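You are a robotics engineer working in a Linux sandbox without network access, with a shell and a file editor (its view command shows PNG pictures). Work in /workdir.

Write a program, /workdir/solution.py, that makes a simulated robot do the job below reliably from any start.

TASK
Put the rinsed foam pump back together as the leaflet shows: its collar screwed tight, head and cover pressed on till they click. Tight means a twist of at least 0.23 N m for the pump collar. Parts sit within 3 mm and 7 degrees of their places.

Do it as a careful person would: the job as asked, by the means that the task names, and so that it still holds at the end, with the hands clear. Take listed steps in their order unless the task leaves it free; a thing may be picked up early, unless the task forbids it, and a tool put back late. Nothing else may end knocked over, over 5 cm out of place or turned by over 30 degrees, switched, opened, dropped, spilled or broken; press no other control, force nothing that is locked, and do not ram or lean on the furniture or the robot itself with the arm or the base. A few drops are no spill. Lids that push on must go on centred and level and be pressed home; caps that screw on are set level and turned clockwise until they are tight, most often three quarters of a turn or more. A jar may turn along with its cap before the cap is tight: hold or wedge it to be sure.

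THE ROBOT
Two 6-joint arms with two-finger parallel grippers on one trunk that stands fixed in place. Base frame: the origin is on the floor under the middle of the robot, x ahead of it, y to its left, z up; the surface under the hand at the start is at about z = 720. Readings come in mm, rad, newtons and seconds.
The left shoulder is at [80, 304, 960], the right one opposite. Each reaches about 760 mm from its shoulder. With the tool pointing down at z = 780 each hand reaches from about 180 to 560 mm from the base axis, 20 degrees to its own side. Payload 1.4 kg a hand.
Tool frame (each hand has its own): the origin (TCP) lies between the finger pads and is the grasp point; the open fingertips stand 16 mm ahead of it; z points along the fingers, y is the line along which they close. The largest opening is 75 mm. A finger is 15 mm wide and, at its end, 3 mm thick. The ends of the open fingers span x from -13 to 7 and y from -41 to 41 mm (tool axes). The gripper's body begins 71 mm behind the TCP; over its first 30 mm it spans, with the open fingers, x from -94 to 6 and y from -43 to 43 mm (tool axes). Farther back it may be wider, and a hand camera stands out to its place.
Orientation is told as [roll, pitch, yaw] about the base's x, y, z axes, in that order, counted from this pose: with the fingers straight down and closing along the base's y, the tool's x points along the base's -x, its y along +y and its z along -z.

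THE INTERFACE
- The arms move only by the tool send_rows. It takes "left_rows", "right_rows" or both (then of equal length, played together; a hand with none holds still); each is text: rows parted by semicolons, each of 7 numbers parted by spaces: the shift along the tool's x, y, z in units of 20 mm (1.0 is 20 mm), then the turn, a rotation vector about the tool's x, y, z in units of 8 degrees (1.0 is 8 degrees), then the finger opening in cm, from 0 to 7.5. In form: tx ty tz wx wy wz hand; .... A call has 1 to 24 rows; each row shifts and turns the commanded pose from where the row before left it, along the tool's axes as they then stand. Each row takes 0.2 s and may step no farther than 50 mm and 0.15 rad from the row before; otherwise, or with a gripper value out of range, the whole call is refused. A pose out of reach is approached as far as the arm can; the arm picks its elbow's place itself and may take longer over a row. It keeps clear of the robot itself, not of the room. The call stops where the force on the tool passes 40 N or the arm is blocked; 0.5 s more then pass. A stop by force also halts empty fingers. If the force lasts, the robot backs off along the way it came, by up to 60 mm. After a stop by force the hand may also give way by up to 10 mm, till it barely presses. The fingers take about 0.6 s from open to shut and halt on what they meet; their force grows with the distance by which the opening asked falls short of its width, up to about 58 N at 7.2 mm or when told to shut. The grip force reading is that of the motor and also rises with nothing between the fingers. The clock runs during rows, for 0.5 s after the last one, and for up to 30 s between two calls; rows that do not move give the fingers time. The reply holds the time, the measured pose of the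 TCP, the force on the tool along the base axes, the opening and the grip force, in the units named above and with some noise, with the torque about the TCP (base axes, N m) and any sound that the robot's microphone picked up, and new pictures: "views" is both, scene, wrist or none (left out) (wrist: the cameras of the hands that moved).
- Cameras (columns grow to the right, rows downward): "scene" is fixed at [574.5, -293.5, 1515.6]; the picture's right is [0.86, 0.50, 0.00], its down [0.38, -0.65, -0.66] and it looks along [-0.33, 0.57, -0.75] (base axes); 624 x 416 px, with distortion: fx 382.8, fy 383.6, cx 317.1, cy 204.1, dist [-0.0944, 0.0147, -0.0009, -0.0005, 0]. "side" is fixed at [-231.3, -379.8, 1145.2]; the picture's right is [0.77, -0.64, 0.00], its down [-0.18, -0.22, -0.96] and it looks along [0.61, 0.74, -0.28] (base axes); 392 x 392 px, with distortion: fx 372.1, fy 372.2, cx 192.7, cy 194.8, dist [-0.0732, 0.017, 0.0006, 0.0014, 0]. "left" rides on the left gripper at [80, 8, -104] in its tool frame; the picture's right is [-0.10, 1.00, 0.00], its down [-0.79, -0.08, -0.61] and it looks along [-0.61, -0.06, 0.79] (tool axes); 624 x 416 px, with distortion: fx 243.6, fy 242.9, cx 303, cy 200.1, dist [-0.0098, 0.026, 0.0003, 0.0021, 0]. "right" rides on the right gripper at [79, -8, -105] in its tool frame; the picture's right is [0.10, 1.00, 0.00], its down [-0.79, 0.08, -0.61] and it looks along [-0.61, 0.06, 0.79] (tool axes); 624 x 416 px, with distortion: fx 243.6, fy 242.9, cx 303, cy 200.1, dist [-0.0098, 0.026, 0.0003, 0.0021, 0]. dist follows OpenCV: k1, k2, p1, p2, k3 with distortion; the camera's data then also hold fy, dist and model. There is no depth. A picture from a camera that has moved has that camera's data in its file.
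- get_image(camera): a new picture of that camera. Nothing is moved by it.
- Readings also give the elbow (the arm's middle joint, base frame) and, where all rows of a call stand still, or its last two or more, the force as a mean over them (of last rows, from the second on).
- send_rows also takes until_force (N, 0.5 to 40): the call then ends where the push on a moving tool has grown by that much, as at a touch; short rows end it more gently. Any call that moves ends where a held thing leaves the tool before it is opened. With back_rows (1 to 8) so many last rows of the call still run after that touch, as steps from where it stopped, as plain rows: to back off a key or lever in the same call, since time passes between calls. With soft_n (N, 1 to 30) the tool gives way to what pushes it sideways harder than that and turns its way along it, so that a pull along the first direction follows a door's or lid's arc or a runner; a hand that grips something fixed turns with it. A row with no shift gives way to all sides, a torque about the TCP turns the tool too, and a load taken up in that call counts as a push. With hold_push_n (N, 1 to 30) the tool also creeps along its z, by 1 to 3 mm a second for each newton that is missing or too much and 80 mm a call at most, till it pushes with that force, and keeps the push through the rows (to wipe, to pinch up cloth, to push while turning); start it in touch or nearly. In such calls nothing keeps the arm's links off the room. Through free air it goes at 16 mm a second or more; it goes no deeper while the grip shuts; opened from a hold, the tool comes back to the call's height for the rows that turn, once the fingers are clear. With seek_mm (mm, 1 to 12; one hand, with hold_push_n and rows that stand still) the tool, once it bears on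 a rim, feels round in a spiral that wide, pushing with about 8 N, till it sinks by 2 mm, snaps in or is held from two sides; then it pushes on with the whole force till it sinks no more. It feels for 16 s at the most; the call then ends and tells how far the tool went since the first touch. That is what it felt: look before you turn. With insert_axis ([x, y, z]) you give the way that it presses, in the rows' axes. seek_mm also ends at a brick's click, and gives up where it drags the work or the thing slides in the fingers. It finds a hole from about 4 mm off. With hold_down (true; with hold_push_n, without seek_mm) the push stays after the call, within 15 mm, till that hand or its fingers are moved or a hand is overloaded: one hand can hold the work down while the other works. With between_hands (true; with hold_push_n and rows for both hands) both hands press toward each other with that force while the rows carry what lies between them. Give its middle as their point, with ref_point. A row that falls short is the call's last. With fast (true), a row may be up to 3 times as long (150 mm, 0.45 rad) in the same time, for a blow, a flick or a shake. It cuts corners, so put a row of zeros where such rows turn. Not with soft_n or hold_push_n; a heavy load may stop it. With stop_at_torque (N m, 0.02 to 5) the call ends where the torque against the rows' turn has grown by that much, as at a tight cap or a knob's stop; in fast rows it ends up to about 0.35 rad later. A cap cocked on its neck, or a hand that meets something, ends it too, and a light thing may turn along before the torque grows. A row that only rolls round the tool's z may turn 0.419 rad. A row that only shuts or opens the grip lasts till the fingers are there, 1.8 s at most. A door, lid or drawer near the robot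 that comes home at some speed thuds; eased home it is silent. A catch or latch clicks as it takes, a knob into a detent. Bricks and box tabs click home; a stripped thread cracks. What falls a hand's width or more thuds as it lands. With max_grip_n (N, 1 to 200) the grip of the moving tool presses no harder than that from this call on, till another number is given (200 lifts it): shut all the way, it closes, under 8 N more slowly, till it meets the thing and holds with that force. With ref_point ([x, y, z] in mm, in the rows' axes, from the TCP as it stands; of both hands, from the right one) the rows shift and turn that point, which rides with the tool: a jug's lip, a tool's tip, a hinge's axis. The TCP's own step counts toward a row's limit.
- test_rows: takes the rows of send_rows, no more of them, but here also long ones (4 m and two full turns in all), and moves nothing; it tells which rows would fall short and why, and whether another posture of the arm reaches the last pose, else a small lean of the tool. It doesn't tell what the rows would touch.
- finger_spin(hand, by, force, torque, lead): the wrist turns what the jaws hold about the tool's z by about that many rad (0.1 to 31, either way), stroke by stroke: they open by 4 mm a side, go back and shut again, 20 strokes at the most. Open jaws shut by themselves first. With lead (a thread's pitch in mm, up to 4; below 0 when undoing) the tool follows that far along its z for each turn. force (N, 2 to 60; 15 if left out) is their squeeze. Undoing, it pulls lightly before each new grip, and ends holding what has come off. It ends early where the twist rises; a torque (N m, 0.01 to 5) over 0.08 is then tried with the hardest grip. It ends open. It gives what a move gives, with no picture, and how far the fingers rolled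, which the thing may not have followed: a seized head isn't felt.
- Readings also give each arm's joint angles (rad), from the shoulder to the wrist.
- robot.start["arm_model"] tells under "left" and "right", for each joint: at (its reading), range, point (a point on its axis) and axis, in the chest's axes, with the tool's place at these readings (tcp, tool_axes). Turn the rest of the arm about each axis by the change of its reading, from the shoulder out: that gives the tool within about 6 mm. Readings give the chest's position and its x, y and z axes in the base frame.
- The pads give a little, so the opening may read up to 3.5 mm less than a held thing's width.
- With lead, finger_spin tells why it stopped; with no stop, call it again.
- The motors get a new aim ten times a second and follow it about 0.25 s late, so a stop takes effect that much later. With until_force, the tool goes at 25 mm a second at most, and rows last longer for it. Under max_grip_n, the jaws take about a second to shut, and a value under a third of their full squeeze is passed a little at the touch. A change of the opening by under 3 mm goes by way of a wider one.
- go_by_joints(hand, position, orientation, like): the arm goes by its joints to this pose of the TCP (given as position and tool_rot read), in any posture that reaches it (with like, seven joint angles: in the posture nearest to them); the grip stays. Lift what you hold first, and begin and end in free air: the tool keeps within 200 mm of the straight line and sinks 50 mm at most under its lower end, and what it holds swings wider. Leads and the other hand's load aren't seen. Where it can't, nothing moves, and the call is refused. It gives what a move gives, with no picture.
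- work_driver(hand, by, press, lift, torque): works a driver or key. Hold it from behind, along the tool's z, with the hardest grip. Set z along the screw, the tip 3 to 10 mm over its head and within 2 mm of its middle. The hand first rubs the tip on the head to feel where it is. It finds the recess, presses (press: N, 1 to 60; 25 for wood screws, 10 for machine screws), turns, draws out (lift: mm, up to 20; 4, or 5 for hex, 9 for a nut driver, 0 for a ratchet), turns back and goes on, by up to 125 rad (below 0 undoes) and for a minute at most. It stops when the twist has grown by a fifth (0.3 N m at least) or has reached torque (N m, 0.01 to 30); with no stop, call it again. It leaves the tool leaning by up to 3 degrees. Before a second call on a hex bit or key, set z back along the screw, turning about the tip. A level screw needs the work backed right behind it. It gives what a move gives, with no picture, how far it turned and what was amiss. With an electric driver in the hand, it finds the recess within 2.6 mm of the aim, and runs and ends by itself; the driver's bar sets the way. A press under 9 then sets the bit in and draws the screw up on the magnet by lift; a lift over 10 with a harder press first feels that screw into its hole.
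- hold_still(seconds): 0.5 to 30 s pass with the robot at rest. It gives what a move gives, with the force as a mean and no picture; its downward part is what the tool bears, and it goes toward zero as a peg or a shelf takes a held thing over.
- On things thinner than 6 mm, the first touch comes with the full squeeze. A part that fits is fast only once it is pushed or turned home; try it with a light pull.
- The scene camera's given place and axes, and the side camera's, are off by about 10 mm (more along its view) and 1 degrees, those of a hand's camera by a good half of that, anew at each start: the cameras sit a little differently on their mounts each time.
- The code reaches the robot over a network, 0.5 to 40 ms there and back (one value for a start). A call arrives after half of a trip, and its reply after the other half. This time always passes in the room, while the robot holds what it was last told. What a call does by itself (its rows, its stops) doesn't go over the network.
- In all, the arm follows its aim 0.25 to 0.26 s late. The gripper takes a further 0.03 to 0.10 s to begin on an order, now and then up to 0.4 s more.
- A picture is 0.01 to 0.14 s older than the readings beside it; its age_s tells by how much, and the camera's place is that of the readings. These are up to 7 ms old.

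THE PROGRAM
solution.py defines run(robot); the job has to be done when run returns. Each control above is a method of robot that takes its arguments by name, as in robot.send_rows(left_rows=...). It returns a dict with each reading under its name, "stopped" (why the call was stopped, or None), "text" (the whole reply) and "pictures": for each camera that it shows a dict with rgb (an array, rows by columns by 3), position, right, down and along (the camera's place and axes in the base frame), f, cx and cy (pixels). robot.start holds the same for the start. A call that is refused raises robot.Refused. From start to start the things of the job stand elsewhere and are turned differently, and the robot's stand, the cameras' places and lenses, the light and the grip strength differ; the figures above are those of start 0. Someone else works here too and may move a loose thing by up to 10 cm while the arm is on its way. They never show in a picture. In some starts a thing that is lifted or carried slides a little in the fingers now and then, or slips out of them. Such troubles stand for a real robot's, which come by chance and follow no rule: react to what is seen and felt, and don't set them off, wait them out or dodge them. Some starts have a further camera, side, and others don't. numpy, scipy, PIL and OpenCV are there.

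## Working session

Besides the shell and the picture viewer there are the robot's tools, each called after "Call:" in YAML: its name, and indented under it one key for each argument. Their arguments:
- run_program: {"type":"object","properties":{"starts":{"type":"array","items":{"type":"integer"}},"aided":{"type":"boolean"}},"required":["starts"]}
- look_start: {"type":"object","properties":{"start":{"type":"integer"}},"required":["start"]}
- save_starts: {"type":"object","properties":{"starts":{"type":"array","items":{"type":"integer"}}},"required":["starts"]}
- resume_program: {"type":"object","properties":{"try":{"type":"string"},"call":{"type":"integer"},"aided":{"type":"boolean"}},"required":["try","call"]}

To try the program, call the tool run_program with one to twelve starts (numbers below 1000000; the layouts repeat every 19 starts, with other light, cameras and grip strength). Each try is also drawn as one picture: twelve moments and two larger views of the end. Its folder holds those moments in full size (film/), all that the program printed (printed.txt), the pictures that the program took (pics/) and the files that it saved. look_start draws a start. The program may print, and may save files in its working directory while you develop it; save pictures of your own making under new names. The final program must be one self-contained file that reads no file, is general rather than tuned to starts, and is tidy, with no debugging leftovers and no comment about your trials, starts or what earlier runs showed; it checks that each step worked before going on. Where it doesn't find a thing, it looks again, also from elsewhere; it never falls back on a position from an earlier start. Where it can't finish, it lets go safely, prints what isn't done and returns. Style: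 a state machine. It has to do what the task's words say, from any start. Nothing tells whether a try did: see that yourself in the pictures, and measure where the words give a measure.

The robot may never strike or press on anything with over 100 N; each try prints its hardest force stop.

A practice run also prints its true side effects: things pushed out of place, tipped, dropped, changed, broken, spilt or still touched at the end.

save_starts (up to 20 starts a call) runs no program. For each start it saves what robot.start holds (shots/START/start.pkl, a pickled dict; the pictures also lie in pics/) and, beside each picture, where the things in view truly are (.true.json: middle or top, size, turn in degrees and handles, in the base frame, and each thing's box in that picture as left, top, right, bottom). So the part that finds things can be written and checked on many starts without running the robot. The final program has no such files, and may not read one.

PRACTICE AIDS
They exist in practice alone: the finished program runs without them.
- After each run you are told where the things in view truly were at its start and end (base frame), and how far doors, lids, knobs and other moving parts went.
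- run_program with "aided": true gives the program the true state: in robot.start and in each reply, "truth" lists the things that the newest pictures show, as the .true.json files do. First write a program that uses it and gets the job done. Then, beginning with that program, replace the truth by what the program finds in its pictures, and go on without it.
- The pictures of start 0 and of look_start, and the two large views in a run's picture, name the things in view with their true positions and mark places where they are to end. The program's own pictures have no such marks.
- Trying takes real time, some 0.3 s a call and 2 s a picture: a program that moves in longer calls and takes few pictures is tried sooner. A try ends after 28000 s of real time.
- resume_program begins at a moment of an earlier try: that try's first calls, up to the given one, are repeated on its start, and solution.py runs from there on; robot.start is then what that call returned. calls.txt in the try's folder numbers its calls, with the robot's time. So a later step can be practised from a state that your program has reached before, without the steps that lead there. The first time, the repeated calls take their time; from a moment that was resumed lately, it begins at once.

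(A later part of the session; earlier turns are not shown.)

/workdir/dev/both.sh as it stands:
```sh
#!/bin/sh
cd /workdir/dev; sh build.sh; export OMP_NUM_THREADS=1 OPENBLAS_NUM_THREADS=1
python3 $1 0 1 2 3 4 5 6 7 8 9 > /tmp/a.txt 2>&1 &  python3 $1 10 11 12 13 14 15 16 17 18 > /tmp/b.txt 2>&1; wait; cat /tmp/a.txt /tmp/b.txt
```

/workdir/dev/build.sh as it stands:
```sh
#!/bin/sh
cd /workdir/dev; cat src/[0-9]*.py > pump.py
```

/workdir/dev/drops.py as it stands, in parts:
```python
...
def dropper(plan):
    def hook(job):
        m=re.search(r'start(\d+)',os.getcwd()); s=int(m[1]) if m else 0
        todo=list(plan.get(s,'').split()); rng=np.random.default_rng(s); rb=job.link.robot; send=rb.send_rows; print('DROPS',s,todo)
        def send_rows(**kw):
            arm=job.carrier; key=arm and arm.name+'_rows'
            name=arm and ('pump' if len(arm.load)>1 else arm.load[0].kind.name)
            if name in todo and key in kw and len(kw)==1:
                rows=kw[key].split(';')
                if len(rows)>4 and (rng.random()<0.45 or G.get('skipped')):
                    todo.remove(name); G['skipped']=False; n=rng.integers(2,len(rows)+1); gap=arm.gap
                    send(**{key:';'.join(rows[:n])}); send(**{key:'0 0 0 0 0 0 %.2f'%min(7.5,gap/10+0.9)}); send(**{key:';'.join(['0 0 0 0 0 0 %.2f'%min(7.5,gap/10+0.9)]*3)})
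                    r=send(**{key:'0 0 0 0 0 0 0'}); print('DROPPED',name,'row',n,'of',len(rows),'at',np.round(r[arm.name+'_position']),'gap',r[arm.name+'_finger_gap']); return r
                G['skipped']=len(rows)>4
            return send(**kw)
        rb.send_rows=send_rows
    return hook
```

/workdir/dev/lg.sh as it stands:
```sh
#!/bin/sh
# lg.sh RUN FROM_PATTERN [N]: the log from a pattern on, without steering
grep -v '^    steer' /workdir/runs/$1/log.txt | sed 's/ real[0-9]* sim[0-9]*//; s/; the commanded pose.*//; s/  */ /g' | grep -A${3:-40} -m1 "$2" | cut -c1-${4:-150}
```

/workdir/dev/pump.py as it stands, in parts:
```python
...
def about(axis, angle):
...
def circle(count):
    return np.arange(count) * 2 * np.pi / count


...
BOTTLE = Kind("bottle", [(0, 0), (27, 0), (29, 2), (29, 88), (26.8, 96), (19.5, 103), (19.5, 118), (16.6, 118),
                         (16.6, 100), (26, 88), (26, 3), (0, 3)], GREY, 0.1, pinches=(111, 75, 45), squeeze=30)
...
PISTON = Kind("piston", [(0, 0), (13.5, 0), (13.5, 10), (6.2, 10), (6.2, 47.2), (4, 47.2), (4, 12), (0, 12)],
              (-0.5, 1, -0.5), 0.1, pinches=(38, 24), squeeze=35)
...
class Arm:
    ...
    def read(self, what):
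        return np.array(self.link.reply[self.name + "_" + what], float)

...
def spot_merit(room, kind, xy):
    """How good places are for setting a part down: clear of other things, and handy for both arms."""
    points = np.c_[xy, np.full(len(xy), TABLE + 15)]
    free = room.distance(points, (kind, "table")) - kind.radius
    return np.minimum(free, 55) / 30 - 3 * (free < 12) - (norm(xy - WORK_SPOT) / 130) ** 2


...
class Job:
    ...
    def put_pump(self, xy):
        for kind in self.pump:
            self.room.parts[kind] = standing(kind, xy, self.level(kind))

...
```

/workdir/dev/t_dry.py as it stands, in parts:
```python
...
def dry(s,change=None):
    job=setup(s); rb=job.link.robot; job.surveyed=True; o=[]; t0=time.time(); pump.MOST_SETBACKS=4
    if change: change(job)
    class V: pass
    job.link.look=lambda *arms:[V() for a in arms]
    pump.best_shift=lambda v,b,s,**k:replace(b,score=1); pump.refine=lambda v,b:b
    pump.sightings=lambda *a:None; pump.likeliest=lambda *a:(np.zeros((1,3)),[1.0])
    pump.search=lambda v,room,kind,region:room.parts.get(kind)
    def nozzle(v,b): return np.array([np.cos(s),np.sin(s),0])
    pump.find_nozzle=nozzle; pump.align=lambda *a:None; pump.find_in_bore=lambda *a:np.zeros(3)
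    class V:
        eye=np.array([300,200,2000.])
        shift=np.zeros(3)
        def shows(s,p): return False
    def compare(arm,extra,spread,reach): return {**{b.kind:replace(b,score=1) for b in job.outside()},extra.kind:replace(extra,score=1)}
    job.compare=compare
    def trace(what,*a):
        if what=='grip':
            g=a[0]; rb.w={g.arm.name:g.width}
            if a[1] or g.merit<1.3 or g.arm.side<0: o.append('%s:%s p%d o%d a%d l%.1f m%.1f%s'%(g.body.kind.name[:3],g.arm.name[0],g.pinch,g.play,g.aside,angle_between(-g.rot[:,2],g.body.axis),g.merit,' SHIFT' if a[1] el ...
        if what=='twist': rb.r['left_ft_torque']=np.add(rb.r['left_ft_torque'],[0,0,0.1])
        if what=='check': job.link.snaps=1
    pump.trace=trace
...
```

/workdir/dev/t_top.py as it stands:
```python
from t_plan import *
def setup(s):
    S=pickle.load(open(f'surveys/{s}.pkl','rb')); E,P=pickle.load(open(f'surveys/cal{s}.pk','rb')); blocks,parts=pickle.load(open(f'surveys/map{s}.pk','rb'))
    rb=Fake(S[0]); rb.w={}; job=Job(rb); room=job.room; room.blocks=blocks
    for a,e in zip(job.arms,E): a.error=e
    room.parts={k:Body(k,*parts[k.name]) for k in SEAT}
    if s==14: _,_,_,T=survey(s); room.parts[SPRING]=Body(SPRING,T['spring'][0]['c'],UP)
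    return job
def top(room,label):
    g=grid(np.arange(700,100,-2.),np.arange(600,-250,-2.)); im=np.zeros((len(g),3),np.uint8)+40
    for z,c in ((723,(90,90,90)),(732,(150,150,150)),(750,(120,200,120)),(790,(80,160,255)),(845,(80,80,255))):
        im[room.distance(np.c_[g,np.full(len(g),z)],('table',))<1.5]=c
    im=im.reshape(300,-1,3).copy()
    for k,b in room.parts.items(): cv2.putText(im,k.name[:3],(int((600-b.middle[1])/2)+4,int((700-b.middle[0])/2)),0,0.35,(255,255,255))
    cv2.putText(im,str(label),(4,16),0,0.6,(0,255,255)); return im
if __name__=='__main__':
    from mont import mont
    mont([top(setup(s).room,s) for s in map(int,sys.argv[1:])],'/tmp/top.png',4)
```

View /tmp/m.png

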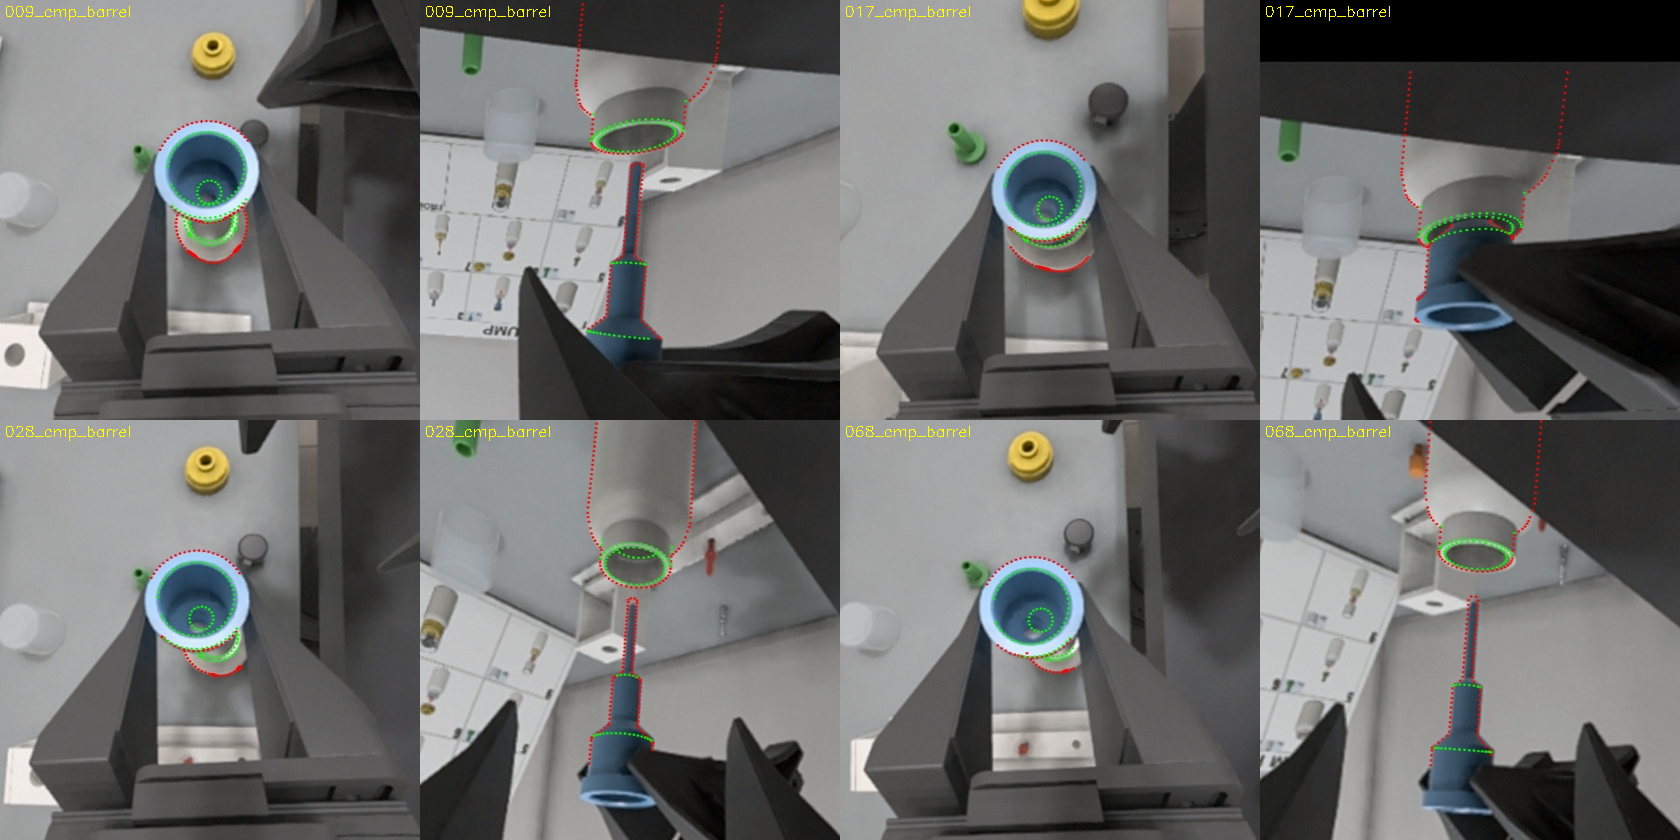

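```bash
cd /workdir/dev; sed -i 's/pump.search=lambda v,room,kind,region:room.parts.get(kind)/pump.search=lambda v,room,kind,region,e=None:room.parts.get(kind); pump.locate=lambda v,b,r:replace(b,score=1)/' t_dry.py; sed -i "s/        if what=='check': job.link.snaps=1/        if what=='check':\n            job.link.snaps=1\n            if a[0].kind in (BARREL,MESH): o.append('at%s'%job.spot.round())/" t_dry.py; time sh both.sh t_dry.py
```

```text
0 bot:l p75 o22 a0 l0.1 m1.5 SHIFT | at[250.  80.] | at[300. 150.] | cov:l p33 o22 a0 l0.6 m0.9 | OK calls 346 t35
1 bar:l p110 o22 a0 l1.2 m0.8 | at[348. 245.] | at[250. 110.] | OK calls 331 t35
2 at[385. 214.] | at[350. 160.] | hea:l p23 o22 a0 l0.3 m1.3 | N OK calls 338 t34
3 bot:l p111 o22 a0 l0.1 m1.9 SHIFT | at[250. 120.] | at[330.  90.] | N OK calls 341 t38
4 bar:l p60 o22 a0 l1.6 m1.6 SHIFT | at[226. 233.] | col:l p9 o22 a0 l0.5 m1.0 | at[400. 140.] | OK calls 355 t39
5 at[256. 228.] | col:l p9 o22 a0 l0.6 m0.7 | at[250.  60.] | N OK calls 332 t25
6 bot:l p111 o22 a0 l0.1 m1.9 SHIFT | bar:l p60 o22 a0 l1.5 m1.2 SHIFT | at[250.  90.] | at[330. 170.] | OK calls 368 t31
7 at[258. 106.] | at[350. 120.] | N OK calls 324 t28
8 bot:l p111 o22 a0 l0.1 m1.6 SHIFT | bar:l p110 o22 a0 l1.9 m1.9 SHIFT | at[410. 130.] | at[440. 100.] | OK calls 366 t30
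9 bot:l p111 o22 a0 l0.0 m2.0 SHIFT | bar:l p88 o22 a0 l1.5 m1.5 SHIFT | at[290.  80.] | at[260.  70.] | N OK calls 380 t36
10 bot:l p111 o22 a0 l0.9 m0.6 SHIFT | bar:l p110 o22 a0 l1.2 m1.0 | at[280.  10.] | spr:l p32 o22 a-3 l1.8 m0.1 SHIFT | at[300. 180.] | hea:l p23 o22 a0 l0.4 m1.3 | hea:l p23 o22 a0 l0.0 m1.3 | N OK calls 381 t43
11 bot:l p111 o22 a0 l0.0 m1.9 SHIFT | bar:l p110 o22 a0 l1.3 m1.3 | at[420. 140.] | spr:l p32 o22 a0 l0.3 m0.6 | at[340. 140.] | OK calls 344 t45
12 bot:l p45 o22 a0 l0.4 m1.1 SHIFT | bar:l p88 o22 a0 l1.8 m-0.2 SHIFT | at[270. 150.] | at[260. 150.] | hea:l p23 o22 a0 l0.2 m0.9 | N OK calls 374 t47
13 at[231. 226.] | at[330. 150.] | hea:l p23 o22 a0 l0.0 m-0.6 SHIFT | N OK calls 343 t41
14 at[338. 202.] | spr:l p32 o22 a0 l0.0 m-1.8 | at[320. 160.] | OK calls 336 t31
15 bot:l p111 o22 a0 l0.0 m1.6 SHIFT | at[340. 220.] | mes:l p18 o22 a0 l0.3 m0.6 | at[330. 150.] | N OK calls 355 t24
16 bar:l p88 o22 a0 l1.6 m1.6 SHIFT | at[384. 243.] | at[330. 130.] | hea:l p23 o22 a0 l0.5 m1.0 | cov:l p33 o22 a0 l0.5 m1.0 | N OK calls 371 t31
17 bot:l p111 o22 a0 l0.0 m2.0 SHIFT | at[250. 170.] | at[330. 180.] | OK calls 346 t24
18 at[317. 222.] | col:l p9 o22 a0 l0.5 m1.0 | at[250. 220.] | hea:l p23 o22 a0 l0.3 m1.2 | N OK calls 339 t27
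real	5m38.253s
user	10m45.826s
sys	0m2.933s
```

```bash
cd /workdir/dev; python3 - <<'EOF'
s=open('drops.py').read()
s=s.replace("        rb.send_rows=send_rows\n","""        rb.send_rows=send_rows
        if 'shift' in todo:
            ins=job.insert
            def insert():
                if 'shift' in todo and job.kind is PISTON:
                    todo.remove('shift'); xy=max((job.spot+70*about(2,a)[:2,0] for a in circle(12)),key=lambda p:spot_merit(job.room,BOTTLE,p[None])[0]+0*p[0]); print('SHIFTED',job.spot,xy); job.put_pump(xy)
                return ins()
            job.insert=insert
""")
open('drops.py','w').write(s)
EOF
cat > /workdir/solution.py <<'EOF'
import sys; sys.path.insert(0,'/workdir/dev')
import devrun,drops
PLAN={38:'pump',39:'shift',45:'pump cover',41:'mesh'}
def run(robot): devrun.run(robot,20,drops.dropper(PLAN))
EOF
```

```text
(no output)
```

Call:
run_program:
  starts: [38,39,41,45,48,51,55]
  aided: true

```text
start 38: the program ran to its end; ended at 1047 s after 662 calls; force stops 0; side effects: none; picture: runs/041_start38/film.png
truly, at the start (base frame, mm): pump bottle middle [304.0, 473.0, 779.0], turned -115.0 degrees; pump barrel middle [323.0, 160.0, 732.0], turned 41.0 degrees; pump spring middle [424.0, 113.0, 738.0], turned -70.0 degrees; valve pin middle [326.0, 352.0, 748.0], turned -91.0 degrees; pump piston middle [365.0, 242.0, 743.0], turned 177.0 degrees; foam mesh middle [466.0, 169.0, 730.0], turned 177.0 degrees; pump collar middle [322.0, -2.0, 735.0], turned 162.0 degrees; pump head middle [410.0, 204.0, 734.0], turned 0.0 degrees; pump cover middle [468.0, -52.0, 747.0], turned 143.0 degrees; filter housing middle [305.0, -145.0, 785.0], turned -90.0 degrees; parts holder middle [371.0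, 351.0, 762.0], turned -91.0 degrees; filter housing middle [393.0, -145.0, 785.0], turned -90.0 degrees; filter housing middle [481.0, -145.0, 785.0], turned -90.0 degrees; sediment cartridge middle [305.0, -240.0, 777.0], turned -90.0 degrees; drip grid middle [227.0, -200.0, 733.0], turned -90.0 degrees; carbon cartridge middle [393.0, -240.0, 777.0], turned -90.0 degrees
truly, at the end (base frame, mm): pump bottle middle [293.0, 164.0, 779.0], turned 152.0 degrees; pump barrel middle [293.0, 164.0, 789.0], turned 84.0 degrees; pump spring middle [293.0, 163.0, 800.0], turned 123.0 degrees; valve pin middle [293.0, 163.0, 815.0], turned 96.0 degrees; pump piston middle [293.0, 164.0, 844.0], turned 2.0 degrees; foam mesh middle [293.0, 164.0, 868.0], turned 134.0 degrees; pump collar middle [293.0, 164.0, 841.0], turned -177.0 degrees; pump head middle [295.0, 161.0, 872.0], turned 42.0 degrees; pump cover middle [293.0, 164.0, 867.0], turned 162.0 degrees; sediment cartridge middle [305.0, -240.0, 777.0], turned -90.0 degrees; carbon cartridge middle [393.0, -240.0, 777.0], turned -90.0 degrees; seal ring middle [245.0, -352.0, 734.0], turned -90.0 degrees; filter housing middle [305.0, -145.0, 785.0], turned -90.0 degrees; parts holder middle [371.0, 351.0, 762.0], turned -90.0 degrees; filter housing middle [393.0, -145.0, 785.0], turned -90.0 degrees; drip grid middle [227.0, -200.0, 733.0], turned -90.0 degrees
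setback: the collar left the fingers
setback: the cover is not where it was
The pump is assembled.
END calls 662 pics 119 real 1754 cpu 139 setbacks 2 MB 344

start 39: the program ran to its end; ended at 593 s after 348 calls; force stops 0; side effects: pump piston is still touched; picture: runs/041_start39/film.png
truly, at the start (base frame, mm): pump bottle middle [359.0, 243.0, 779.0], turned 179.0 degrees; pump barrel middle [485.0, 110.0, 732.0], turned 159.0 degrees; pump spring middle [446.0, 186.0, 738.0], turned 9.0 degrees; valve pin middle [269.0, 320.0, 748.0], turned -90.0 degrees; pump piston middle [222.0, 76.0, 743.0], turned 68.0 degrees; foam mesh middle [460.0, 220.0, 730.0], turned 6.0 degrees; pump collar middle [343.0, 1.0, 735.0], turned -54.0 degrees; pump head middle [243.0, 224.0, 734.0], turned -130.0 degrees; pump cover middle [385.0, 134.0, 747.0], turned 10.0 degrees; filter housing middle [305.0, -145.0, 785.0], turned -90.0 degrees; parts holder middle [314.0, 320.0, 762.0], turned -90.0 degrees; filter housing middle [393.0, -145.0, 785.0], turned -90.0 degrees; sediment cartridge middle [305.0, -240.0, 777.0], turned -90.0 degrees; filter housing middle [481.0, -145.0, 785.0], turned -90.0 degrees; drip grid middle [227.0, -200.0, 733.0], turned -90.0 degrees; carbon cartridge middle [393.0, -240.0, 777.0], turned -90.0 degrees
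truly, at the end (base frame, mm): pump bottle middle [359.0, 243.0, 779.0], turned 179.0 degrees; pump barrel middle [360.0, 242.0, 789.0], turned -178.0 degrees; pump spring middle [359.0, 242.0, 800.0], turned -18.0 degrees; valve pin middle [359.0, 242.0, 815.0], turned -128.0 degrees; pump piston middle [275.0, 318.0, 981.0], turned 21.0 degrees; foam mesh middle [460.0, 220.0, 730.0], turned 6.0 degrees; pump collar middle [343.0, 1.0, 735.0], turned -54.0 degrees; pump head middle [243.0, 224.0, 734.0], turned -130.0 degrees; pump cover middle [385.0, 134.0, 747.0], turned 10.0 degrees; sediment cartridge middle [305.0, -240.0, 777.0], turned -90.0 degrees; parts holder middle [314.0, 321.0, 762.0], turned -90.0 degrees; seal ring middle [245.0, -352.0, 734.0], turned -90.0 degrees; carbon cartridge middle [393.0, -240.0, 777.0], turned -90.0 degrees; filter housing middle [305.0, -145.0, 785.0], turned -90.0 degrees; seal ring middle [245.0, -440.0, 734.0], turned -90.0 degrees; drip grid middle [227.0, -200.0, 733.0], turned -90.0 degrees
setback: the bottle is nowhere to be seen
setback: the bottle is nowhere to be seen
setback: there is no room for the left arm where it should go
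Not done: the piston is not fitted; the collar is not fitted; the mesh is not fitted; the 
END calls 348 pics 98 real 874 cpu 97 setbacks 25 MB 345

start 41: the program ran to its end; ended at 1747 s after 956 calls; force stops 0; side effects: none; picture: runs/041_start41/film.png
truly, at the start (base frame, mm): pump bottle middle [427.0, 452.0, 779.0], turned -139.0 degrees; pump barrel middle [541.0, 239.0, 732.0], turned -7.0 degrees; pump spring middle [343.0, 97.0, 738.0], turned 104.0 degrees; valve pin middle [311.0, 307.0, 748.0], turned -87.0 degrees; pump piston middle [517.0, 68.0, 743.0], turned -177.0 degrees; foam mesh middle [450.0, 241.0, 730.0], turned 119.0 degrees; pump collar middle [435.0, 172.0, 735.0], turned 77.0 degrees; pump head middle [438.0, 9.0, 734.0], turned 53.0 degrees; pump cover middle [328.0, 214.0, 747.0], turned -112.0 degrees; sediment cartridge middle [355.0, -240.0, 777.0], turned -90.0 degrees; seal ring middle [295.0, -352.0, 734.0], turned -90.0 degrees; seal ring middle [295.0, -440.0, 734.0], turned -90.0 degrees; carbon cartridge middle [443.0, -240.0, 777.0], turned -90.0 degrees; parts holder middle [356.0, 310.0, 762.0], turned -87.0 degrees; seal rest middle [295.0, -440.0, 726.0], turned -90.0 degrees; filter housing middle [355.0, -145.0, 785.0], turned -90.0 degrees
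truly, at the end (base frame, mm): pump bottle middle [331.0, 94.0, 779.0], turned 135.0 degrees; pump barrel middle [331.0, 95.0, 789.0], turned -113.0 degrees; pump piston middle [330.0, 95.0, 844.0], turned 18.0 degrees; foam mesh middle [509.0, 340.0, 730.0], turned 61.0 degrees; pump collar middle [331.0, 94.0, 841.0], turned 165.0 degrees; pump head middle [438.0, 9.0, 734.0], turned 53.0 degrees; pump cover middle [328.0, 214.0, 747.0], turned -112.0 degrees; sediment cartridge middle [355.0, -240.0, 777.0], turned -90.0 degrees; seal ring middle [295.0, -352.0, 734.0], turned -90.0 degrees; parts holder middle [344.0, 312.0, 762.0], turned -87.0 degrees; filter housing middle [355.0, -145.0, 785.0], turned -90.0 degrees; seal ring middle [295.0, -440.0, 734.0], turned -90.0 degrees; drip grid middle [277.0, -200.0, 733.0], turned -90.0 degrees; carbon cartridge middle [443.0, -240.0, 777.0], turned -90.0 degrees; seal rest middle [295.0, -440.0, 726.0], turned -90.0 degrees; filter housing middle [443.0, -145.0, 785.0], turned -90.0 degrees
setback: the mesh is not between the fingers
setback: the mesh is not between the fingers
setback: the mesh is nowhere to be seen
Not done: the mesh is not fitted; the head is not fitted; the cover is not fitted
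END calls 956 pics 182 real 2304 cpu 311 setbacks 21 MB 360

start 45: the program ran to its end; ended at 1737 s after 830 calls; force stops 0; side effects: pump cover on the floor; picture: runs/041_start45/film.png
truly, at the start (base frame, mm): pump bottle middle [261.0, 114.0, 779.0], turned 0.0 degrees; pump barrel middle [366.0, 183.0, 732.0], turned 179.0 degrees; pump spring middle [265.0, 47.0, 738.0], turned -64.0 degrees; valve pin middle [264.0, 313.0, 748.0], turned -79.0 degrees; pump piston middle [412.0, 162.0, 743.0], turned -105.0 degrees; foam mesh middle [240.0, 458.0, 730.0], turned -4.0 degrees; pump collar middle [452.0, 25.0, 735.0], turned -40.0 degrees; pump head middle [430.0, 227.0, 734.0], turned -24.0 degrees; pump cover middle [244.0, 210.0, 747.0], turned -108.0 degrees; filter housing middle [305.0, -145.0, 785.0], turned -90.0 degrees; parts holder middle [308.0, 321.0, 762.0], turned -79.0 degrees; filter housing middle [393.0, -145.0, 785.0], turned -90.0 degrees; sediment cartridge middle [305.0, -240.0, 777.0], turned -90.0 degrees; filter housing middle [481.0, -145.0, 785.0], turned -90.0 degrees; drip grid middle [227.0, -200.0, 733.0], turned -90.0 degrees; carbon cartridge middle [393.0, -240.0, 777.0], turned -90.0 degrees
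truly, at the end (base frame, mm): pump bottle middle [259.0, 176.0, 779.0], turned -58.0 degrees; pump barrel middle [259.0, 176.0, 789.0], turned -91.0 degrees; pump spring middle [260.0, 176.0, 800.0], turned -117.0 degrees; pump piston middle [259.0, 177.0, 844.0], turned -160.0 degrees; foam mesh middle [240.0, 458.0, 730.0], turned -4.0 degrees; pump collar middle [259.0, 176.0, 841.0], turned -27.0 degrees; pump head middle [430.0, 227.0, 734.0], turned -24.0 degrees; pump cover middle [62.0, 316.0, 27.0], turned 144.0 degrees; sediment cartridge middle [305.0, -240.0, 777.0], turned -90.0 degrees; parts holder middle [308.0, 321.0, 762.0], turned -79.0 degrees; seal ring middle [245.0, -352.0, 734.0], turned -90.0 degrees; carbon cartridge middle [393.0, -240.0, 777.0], turned -90.0 degrees; filter housing middle [305.0, -145.0, 785.0], turned -90.0 degrees; seal ring middle [245.0, -440.0, 734.0], turned -90.0 degrees; drip grid middle [227.0, -200.0, 733.0], turned -90.0 degrees; filter housing middle [393.0, -145.0, 785.0], turned -90.0 degrees
setback: the bottle is not where it seemed to be
setback: the bottle is not where it seemed to be
setback: the bottle is nowhere to be seen
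Not done: the bottle is not fitted; the barrel is not fitted; the spring is not fitted; th
END calls 830 pics 180 real 2253 cpu 377 setbacks 24 MB 387

start 48: the program ran to its end; ended at 977 s after 444 calls; force stops 0; side effects: none; picture: runs/041_start48/film.png
truly, at the start (base frame, mm): pump bottle middle [584.0, -51.0, 779.0], turned 134.0 degrees; pump barrel middle [464.0, 211.0, 732.0], turned 149.0 degrees; pump spring middle [254.0, 305.0, 727.0], turned 94.0 degrees; valve pin middle [340.0, 318.0, 748.0], turned -90.0 degrees; pump piston middle [405.0, 460.0, 743.0], turned 52.0 degrees; foam mesh middle [421.0, 224.0, 730.0], turned 170.0 degrees; pump collar middle [322.0, 138.0, 735.0], turned 121.0 degrees; pump head middle [503.0, 11.0, 734.0], turned -92.0 degrees; pump cover middle [401.0, 85.0, 747.0], turned -93.0 degrees; filter housing middle [355.0, -145.0, 785.0], turned -90.0 degrees; parts holder middle [385.0, 318.0, 762.0], turned -90.0 degrees; filter housing middle [443.0, -145.0, 785.0], turned -90.0 degrees; drip grid middle [277.0, -200.0, 733.0], turned -90.0 degrees; sediment cartridge middle [355.0, -240.0, 777.0], turned -90.0 degrees; carbon cartridge middle [443.0, -240.0, 777.0], turned -90.0 degrees; filter housing middle [531.0, -145.0, 785.0], turned -90.0 degrees
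truly, at the end (base frame, mm): pump bottle middle [286.0, 8.0, 779.0], turned 67.0 degrees; pump barrel middle [287.0, 8.0, 789.0], turned -103.0 degrees; pump spring middle [254.0, 305.0, 727.0], turned 94.0 degrees; valve pin middle [340.0, 318.0, 748.0], turned -90.0 degrees; pump piston middle [405.0, 460.0, 743.0], turned 52.0 degrees; foam mesh middle [421.0, 224.0, 730.0], turned 170.0 degrees; pump collar middle [322.0, 138.0, 735.0], turned 121.0 degrees; pump head middle [503.0, 11.0, 734.0], turned -92.0 degrees; pump cover middle [401.0, 85.0, 747.0], turned -93.0 degrees; sediment cartridge middle [355.0, -240.0, 777.0], turned -90.0 degrees; seal ring middle [295.0, -352.0, 734.0], turned -90.0 degrees; filter housing middle [355.0, -145.0, 785.0], turned -90.0 degrees; seal ring middle [295.0, -440.0, 734.0], turned -90.0 degrees; parts holder middle [385.0, 318.0, 762.0], turned -90.0 degrees; drip grid middle [277.0, -200.0, 733.0], turned -90.0 degrees; carbon cartridge middle [443.0, -240.0, 777.0], turned -90.0 degrees
setback: the spring cannot be gripped where it seems to be
setback: the spring is nowhere to be seen
setback: the spring is not on the pump
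Not done: the spring is not fitted; the pin is not fitted; the piston is not fitted; the c
END calls 444 pics 105 real 1155 cpu 191 setbacks 20 MB 359

start 51: the program ran to its end; ended at 841 s after 503 calls; force stops 0; side effects: none; picture: runs/041_start51/film.png
truly, at the start (base frame, mm): pump bottle middle [230.0, 228.0, 779.0], turned 161.0 degrees; pump barrel middle [400.0, 55.0, 732.0], turned -56.0 degrees; pump spring middle [331.0, 457.0, 738.0], turned 136.0 degrees; valve pin middle [272.0, 333.0, 748.0], turned -86.0 degrees; pump piston middle [331.0, 152.0, 743.0], turned 58.0 degrees; foam mesh middle [339.0, 267.0, 730.0], turned -160.0 degrees; pump collar middle [270.0, 16.0, 735.0], turned 43.0 degrees; pump head middle [218.0, 119.0, 734.0], turned 162.0 degrees; pump cover middle [453.0, 211.0, 747.0], turned -68.0 degrees; parts holder middle [317.0, 336.0, 762.0], turned -86.0 degrees; filter housing middle [305.0, -145.0, 785.0], turned -90.0 degrees; filter housing middle [393.0, -145.0, 785.0], turned -90.0 degrees; filter housing middle [481.0, -145.0, 785.0], turned -90.0 degrees; drip grid middle [227.0, -200.0, 733.0], turned -90.0 degrees; sediment cartridge middle [305.0, -240.0, 777.0], turned -90.0 degrees; carbon cartridge middle [393.0, -240.0, 777.0], turned -90.0 degrees
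truly, at the end (base frame, mm): pump bottle middle [329.0, 153.0, 779.0], turned -168.0 degrees; pump spring middle [331.0, 153.0, 800.0], turned -138.0 degrees; pump piston middle [330.0, 153.0, 844.0], turned 107.0 degrees; pump collar middle [329.0, 153.0, 841.0], turned -13.0 degrees; pump head middle [333.0, 153.0, 872.0], turned 90.0 degrees; pump cover middle [329.0, 153.0, 867.0], turned -59.0 degrees; sediment cartridge middle [305.0, -240.0, 777.0], turned -90.0 degrees; seal ring middle [245.0, -352.0, 734.0], turned -90.0 degrees; carbon cartridge middle [393.0, -240.0, 777.0], turned -90.0 degrees; parts holder middle [316.0, 335.0, 762.0], turned -86.0 degrees; filter housing middle [305.0, -145.0, 785.0], turned -90.0 degrees; seal ring middle [245.0, -440.0, 734.0], turned -90.0 degrees; drip grid middle [227.0, -200.0, 733.0], turned -90.0 degrees; seal rest middle [245.0, -440.0, 726.0], turned -90.0 degrees; filter housing middle [393.0, -145.0, 785.0], turned -90.0 degrees; ceramic cartridge middle [481.0, -240.0, 777.0], turned -90.0 degrees
The pump is assembled.
END calls 503 pics 96 real 1376 cpu 108 setbacks 0 MB 339

start 55: the program ran to its end; ended at 899 s after 548 calls; force stops 0; side effects: none; picture: runs/041_start55/film.png
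truly, at the start (base frame, mm): pump bottle middle [296.0, 210.0, 779.0], turned 71.0 degrees; pump barrel middle [406.0, 444.0, 732.0], turned -48.0 degrees; pump spring middle [228.0, 423.0, 738.0], turned -150.0 degrees; valve pin middle [332.0, 310.0, 748.0], turned -87.0 degrees; pump piston middle [479.0, -18.0, 743.0], turned 152.0 degrees; foam mesh middle [448.0, 440.0, 730.0], turned 50.0 degrees; pump collar middle [383.0, 180.0, 735.0], turned 96.0 degrees; pump head middle [496.0, 212.0, 734.0], turned -9.0 degrees; pump cover middle [344.0, 58.0, 747.0], turned -173.0 degrees; filter housing middle [305.0, -145.0, 785.0], turned -90.0 degrees; filter housing middle [393.0, -145.0, 785.0], turned -90.0 degrees; parts holder middle [377.0, 313.0, 762.0], turned -87.0 degrees; filter housing middle [481.0, -145.0, 785.0], turned -90.0 degrees; sediment cartridge middle [305.0, -240.0, 777.0], turned -90.0 degrees; drip grid middle [227.0, -200.0, 733.0], turned -90.0 degrees; carbon cartridge middle [393.0, -240.0, 777.0], turned -90.0 degrees
truly, at the end (base frame, mm): pump bottle middle [341.0, 174.0, 779.0], turned 25.0 degrees; pump barrel middle [341.0, 174.0, 789.0], turned -50.0 degrees; valve pin middle [341.0, 173.0, 815.0], turned -124.0 degrees; pump piston middle [341.0, 174.0, 844.0], turned 89.0 degrees; pump collar middle [341.0, 174.0, 841.0], turned 173.0 degrees; pump head middle [342.0, 176.0, 872.0], turned 152.0 degrees; pump cover middle [341.0, 174.0, 867.0], turned -64.0 degrees; sediment cartridge middle [305.0, -240.0, 777.0], turned -90.0 degrees; seal ring middle [245.0, -352.0, 734.0], turned -90.0 degrees; carbon cartridge middle [393.0, -240.0, 777.0], turned -90.0 degrees; filter housing middle [305.0, -145.0, 785.0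], turned -90.0 degrees; seal ring middle [245.0, -440.0, 734.0], turned -90.0 degrees; parts holder middle [376.0, 313.0, 762.0], turned -87.0 degrees; seal rest middle [245.0, -440.0, 726.0], turned -90.0 degrees; drip grid middle [227.0, -200.0, 733.0], turned -90.0 degrees; filter housing middle [393.0, -145.0, 785.0], turned -90.0 degrees
setback: the head is not where it was
setback: the head's nozzle would be between the fingers
The pump is assembled.
END calls 548 pics 102 real 1441 cpu 124 setbacks 2 MB 345
```

```bash
cd /workdir/dev; sh lg.sh 041_start48 'CHECK barrel' 34 150 | grep -v '^ gap\|align'; k=$(grep -o '[0-9]* study' /workdir/runs/041_start48/log.txt | sed -n 2p | cut -d' ' -f1); echo $k
```

```text
CHECK barrel call101
 011_cmp_barrel m0.7/0.8/0.6/0.8 CHECK -0.9 tilt0.2 bot0.62 bar0.87 T 0.0 tilt0
 013 study(2) [253. 303.4 726.7] s0.68 tilt89 T[-1. -1.6 -0.3] 99
FETCH spring call111
setback: the spring cannot be gripped where it seems to be
RECOVER spring call111
 014 hunt spring at [250. 300.] [249.5 305. 724. ] s0.69 tilt90 T[-4.5 -0. -3. ] 99 T [254. 305. 727.]
 016 study(2) [253.5 303.6 726.8] s0.64 tilt94 T[-0.5 -1.4 -0.2] 99
 018 study(2) [250.9 302.9 726.3] s0.61 tilt89 T[-3.1 -2.1 -0.7] 99
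FETCH spring call136
setback: the spring cannot be gripped where it seems to be
RECOVER spring call136
 019 hunt spring at [250. 300.] [250. 304.8 724.2] s0.69 tilt90 T[-4. -0.2 -2.8] 99 T [254. 305. 727.]
 021 study(2) [253.7 302.9 726.7] s0.66 tilt92 T[-0.3 -2.1 -0.3] 99
 023 study(2) [251.5 304.9 723.4] s0.53 tilt95 T[-2.5 -0.1 -3.6] 99
FETCH spring call161
setback: the spring cannot be gripped where it seems to be
RECOVER spring call161
 024 hunt spring at [250. 300.] None T [254. 305. 727.]
 025 hunt spring at [250. 240.] None T [254. 305. 727.]
 026 hunt spring at [310. 240.] None T [254. 305. 727.]
 027 hunt spring at [190. 400.] None T [254. 305. 727.]
 028 hunt spring at [190. 160.] None T [254. 305. 727.]
 029 hunt spring at [190. 240.] None T [254. 305. 727.]
 030 hunt spring at [350. 340.] [498.8 304.4 725.3] s0.75 tilt90 T[244.8 -0.6 -1.7] 99 T [254. 305. 727.]
 032 study(2) None
 033 hunt spring at [210. 320.] None T [254. 305. 727.]
 034 hunt spring at [310. 140.] None T [254. 305. 727.]
 035 hunt spring at [210. 440.] [379.5 509.9 738. ] s0.54 tilt0 T[125.5 204.9 11. ] 99 T [254. 305. 727.]
 037 study(2) None
 038 hunt spring at [570. 0.] None T [254. 305. 727.]
 039 hunt spring at [450. 20.] None T [254. 305. 727.]
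 040 hunt spring at [290. -80.] None T [254. 305. 727.]
013
```

```bash
cd /workdir/dev; sh lg.sh 040_start29 'CHECK barrel' 34 150 | grep -v '^ gap\|align'
```

```text
CHECK barrel call116
 012_cmp_barrel m0.7/0.8/0.7/0.8 CHECK -1.1 tilt1.0 bot0.74 bar0.94 T 0.0 tilt0
 014 study(2) [251.2 306.1 726.1] s0.54 tilt92 T[-2.8 1.1 -0.9] 99
FETCH spring call129
setback: the spring cannot be gripped where it seems to be
RECOVER spring call129
 015 hunt spring at [250. 300.] [250.8 306.6 724.7] s0.72 tilt91 T[-3.2 1.6 -2.3] 99 T [254. 305. 727.]
 017 study(2) [250.4 307.5 724.8] s0.58 tilt91 T[-3.6 2.5 -2.2] 99
 019 study(2) [252.8 306.9 725. ] s0.59 tilt76 T[-1.2 1.9 -2. ] 99
FETCH spring call154
 grip l pinch32 play22 aside0 lean1.65 m0.2 goal [270. 230.5 724.9] [0. 1. 0.]
 020_pick_spring l d[-2.2 -1.7 -1.1] s0.59 tilt75 T[-3.3 0.2 -3.1] 99
 021_pick_spring l d[4.6 1. 0.4] s0.63 tilt79 T[ 1.3 1.2 -2.7] 99
PUT_DOWN spring call167
 022_seen_spring l d[-3.9 -2. 1.6] s0.63 tilt95 T[ 0.1 -3.5 1.5] 90
 024 study(2) [265.5 231.9 727.1] s0.68 tilt86 T[-0.5 -0.1 2.1] 90
FETCH spring call188
 grip l pinch32 play22 aside0 lean1.35 m2.0 
 025_pick_spring l d[-0.3 -3.3 1.1] s0.63 tilt84 T[-0.8 -3.4 3.1] 90
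 026_pick_spring l d[ 2.2 -1.1 -0.8] s0.51 tilt90 T[ 1.4 -4.5 2.3] 90
INSERT spring call201
 027_cmp_spring m1.3/0.8/1.0/0.8 foot144.4 d[-2.5 2.4] tilt1.8 lift-2.8 bot0.52 bar0.92 spr0.60 T foot144 d[-2. 1.] tilt178
 028_cmp_spring m1.3/0.8/1.0/0.7 foot129.6 d[1.4 0.4] tilt1.3 lift-2.5 bot0.59 bar0.94 spr0.52 T foot130 d[1. 0.] tilt178
CHECK spring call221
 029_seen_barrel l d[-2. -2.9 -0. ] s1.85 tilt0 T[-3.6 -4.4 -0. ] 0
 bore 82.0 447.25
 029_peer_spring PEER [-0.5 -0.4 0. ] T[-3.6 -4.4 0. ] 180
FETCH pin call226
 grip l pinch42 play22 aside0 lean0.00 m2.0 
 030_pick_pin l d[ 1.3 -10.8 -0.6] s0.71 tilt0 T[-1.6 -2.3 -0.6] 8
 031_pick_pin l d[ 1.8 -0.9 0.2] s0.38 tilt0 T[ 0.2 -3.2 -0.4] 8
INSERT pin call238
```

```bash
cd /workdir; ls dev dev/src; wc -l dev/src/*.py; cat solution.py
```

```text
dev:
E.pkl
__pycache__
arm.py
base.py
both.sh
build.sh
cache.py
crop.py
devrun.py
drops.py
dumps.py
e1.py
ed.py
errfit.py
errfit2.py
errs.pkl
errs.py
exp_hold.py
final.py
fing.pkl
fingers.py
lg.sh
logrobot.py
mont.py
ov.py
phys.py
pics.py
pump.py
pump_old.py
reach.py
show.py
src
src_v1
src_v2
src_v3
src_v4
src_v5
src_v6
surveys
t1.py
t_al.py
t_body.py
t_body2.py
t_cage.py
t_cmp.py
t_dry.py
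t_fine.py
t_fine2.py
t_fine3.py
t_grip.py
t_head.py
t_hold.py
t_loc.py
t_look.py
t_mem.py
t_neck.py
t_ortho.py
t_pale.py
t_pick.py
t_plan.py
t_scene.py
t_spr.py
t_spr2.py
t_study.py
t_survey.py
t_sv.py
t_sv2.py
t_tilt.py
t_top.py
t_v.py
truth.py
vis.py

dev/src:
1_geometry.py
2_parts.py
3_vision.py
4_room.py
5_arm.py
6_plans.py
7_job.py
   190 dev/src/1_geometry.py
   169 dev/src/2_parts.py
   398 dev/src/3_vision.py
   290 dev/src/4_room.py
   244 dev/src/5_arm.py
   289 dev/src/6_plans.py
   810 dev/src/7_job.py
  2390 total
import sys; sys.path.insert(0,'/workdir/dev')
import devrun,drops
PLAN={38:'pump',39:'shift',45:'pump cover',41:'mesh'}
def run(robot): devrun.run(robot,20,drops.dropper(PLAN))
```

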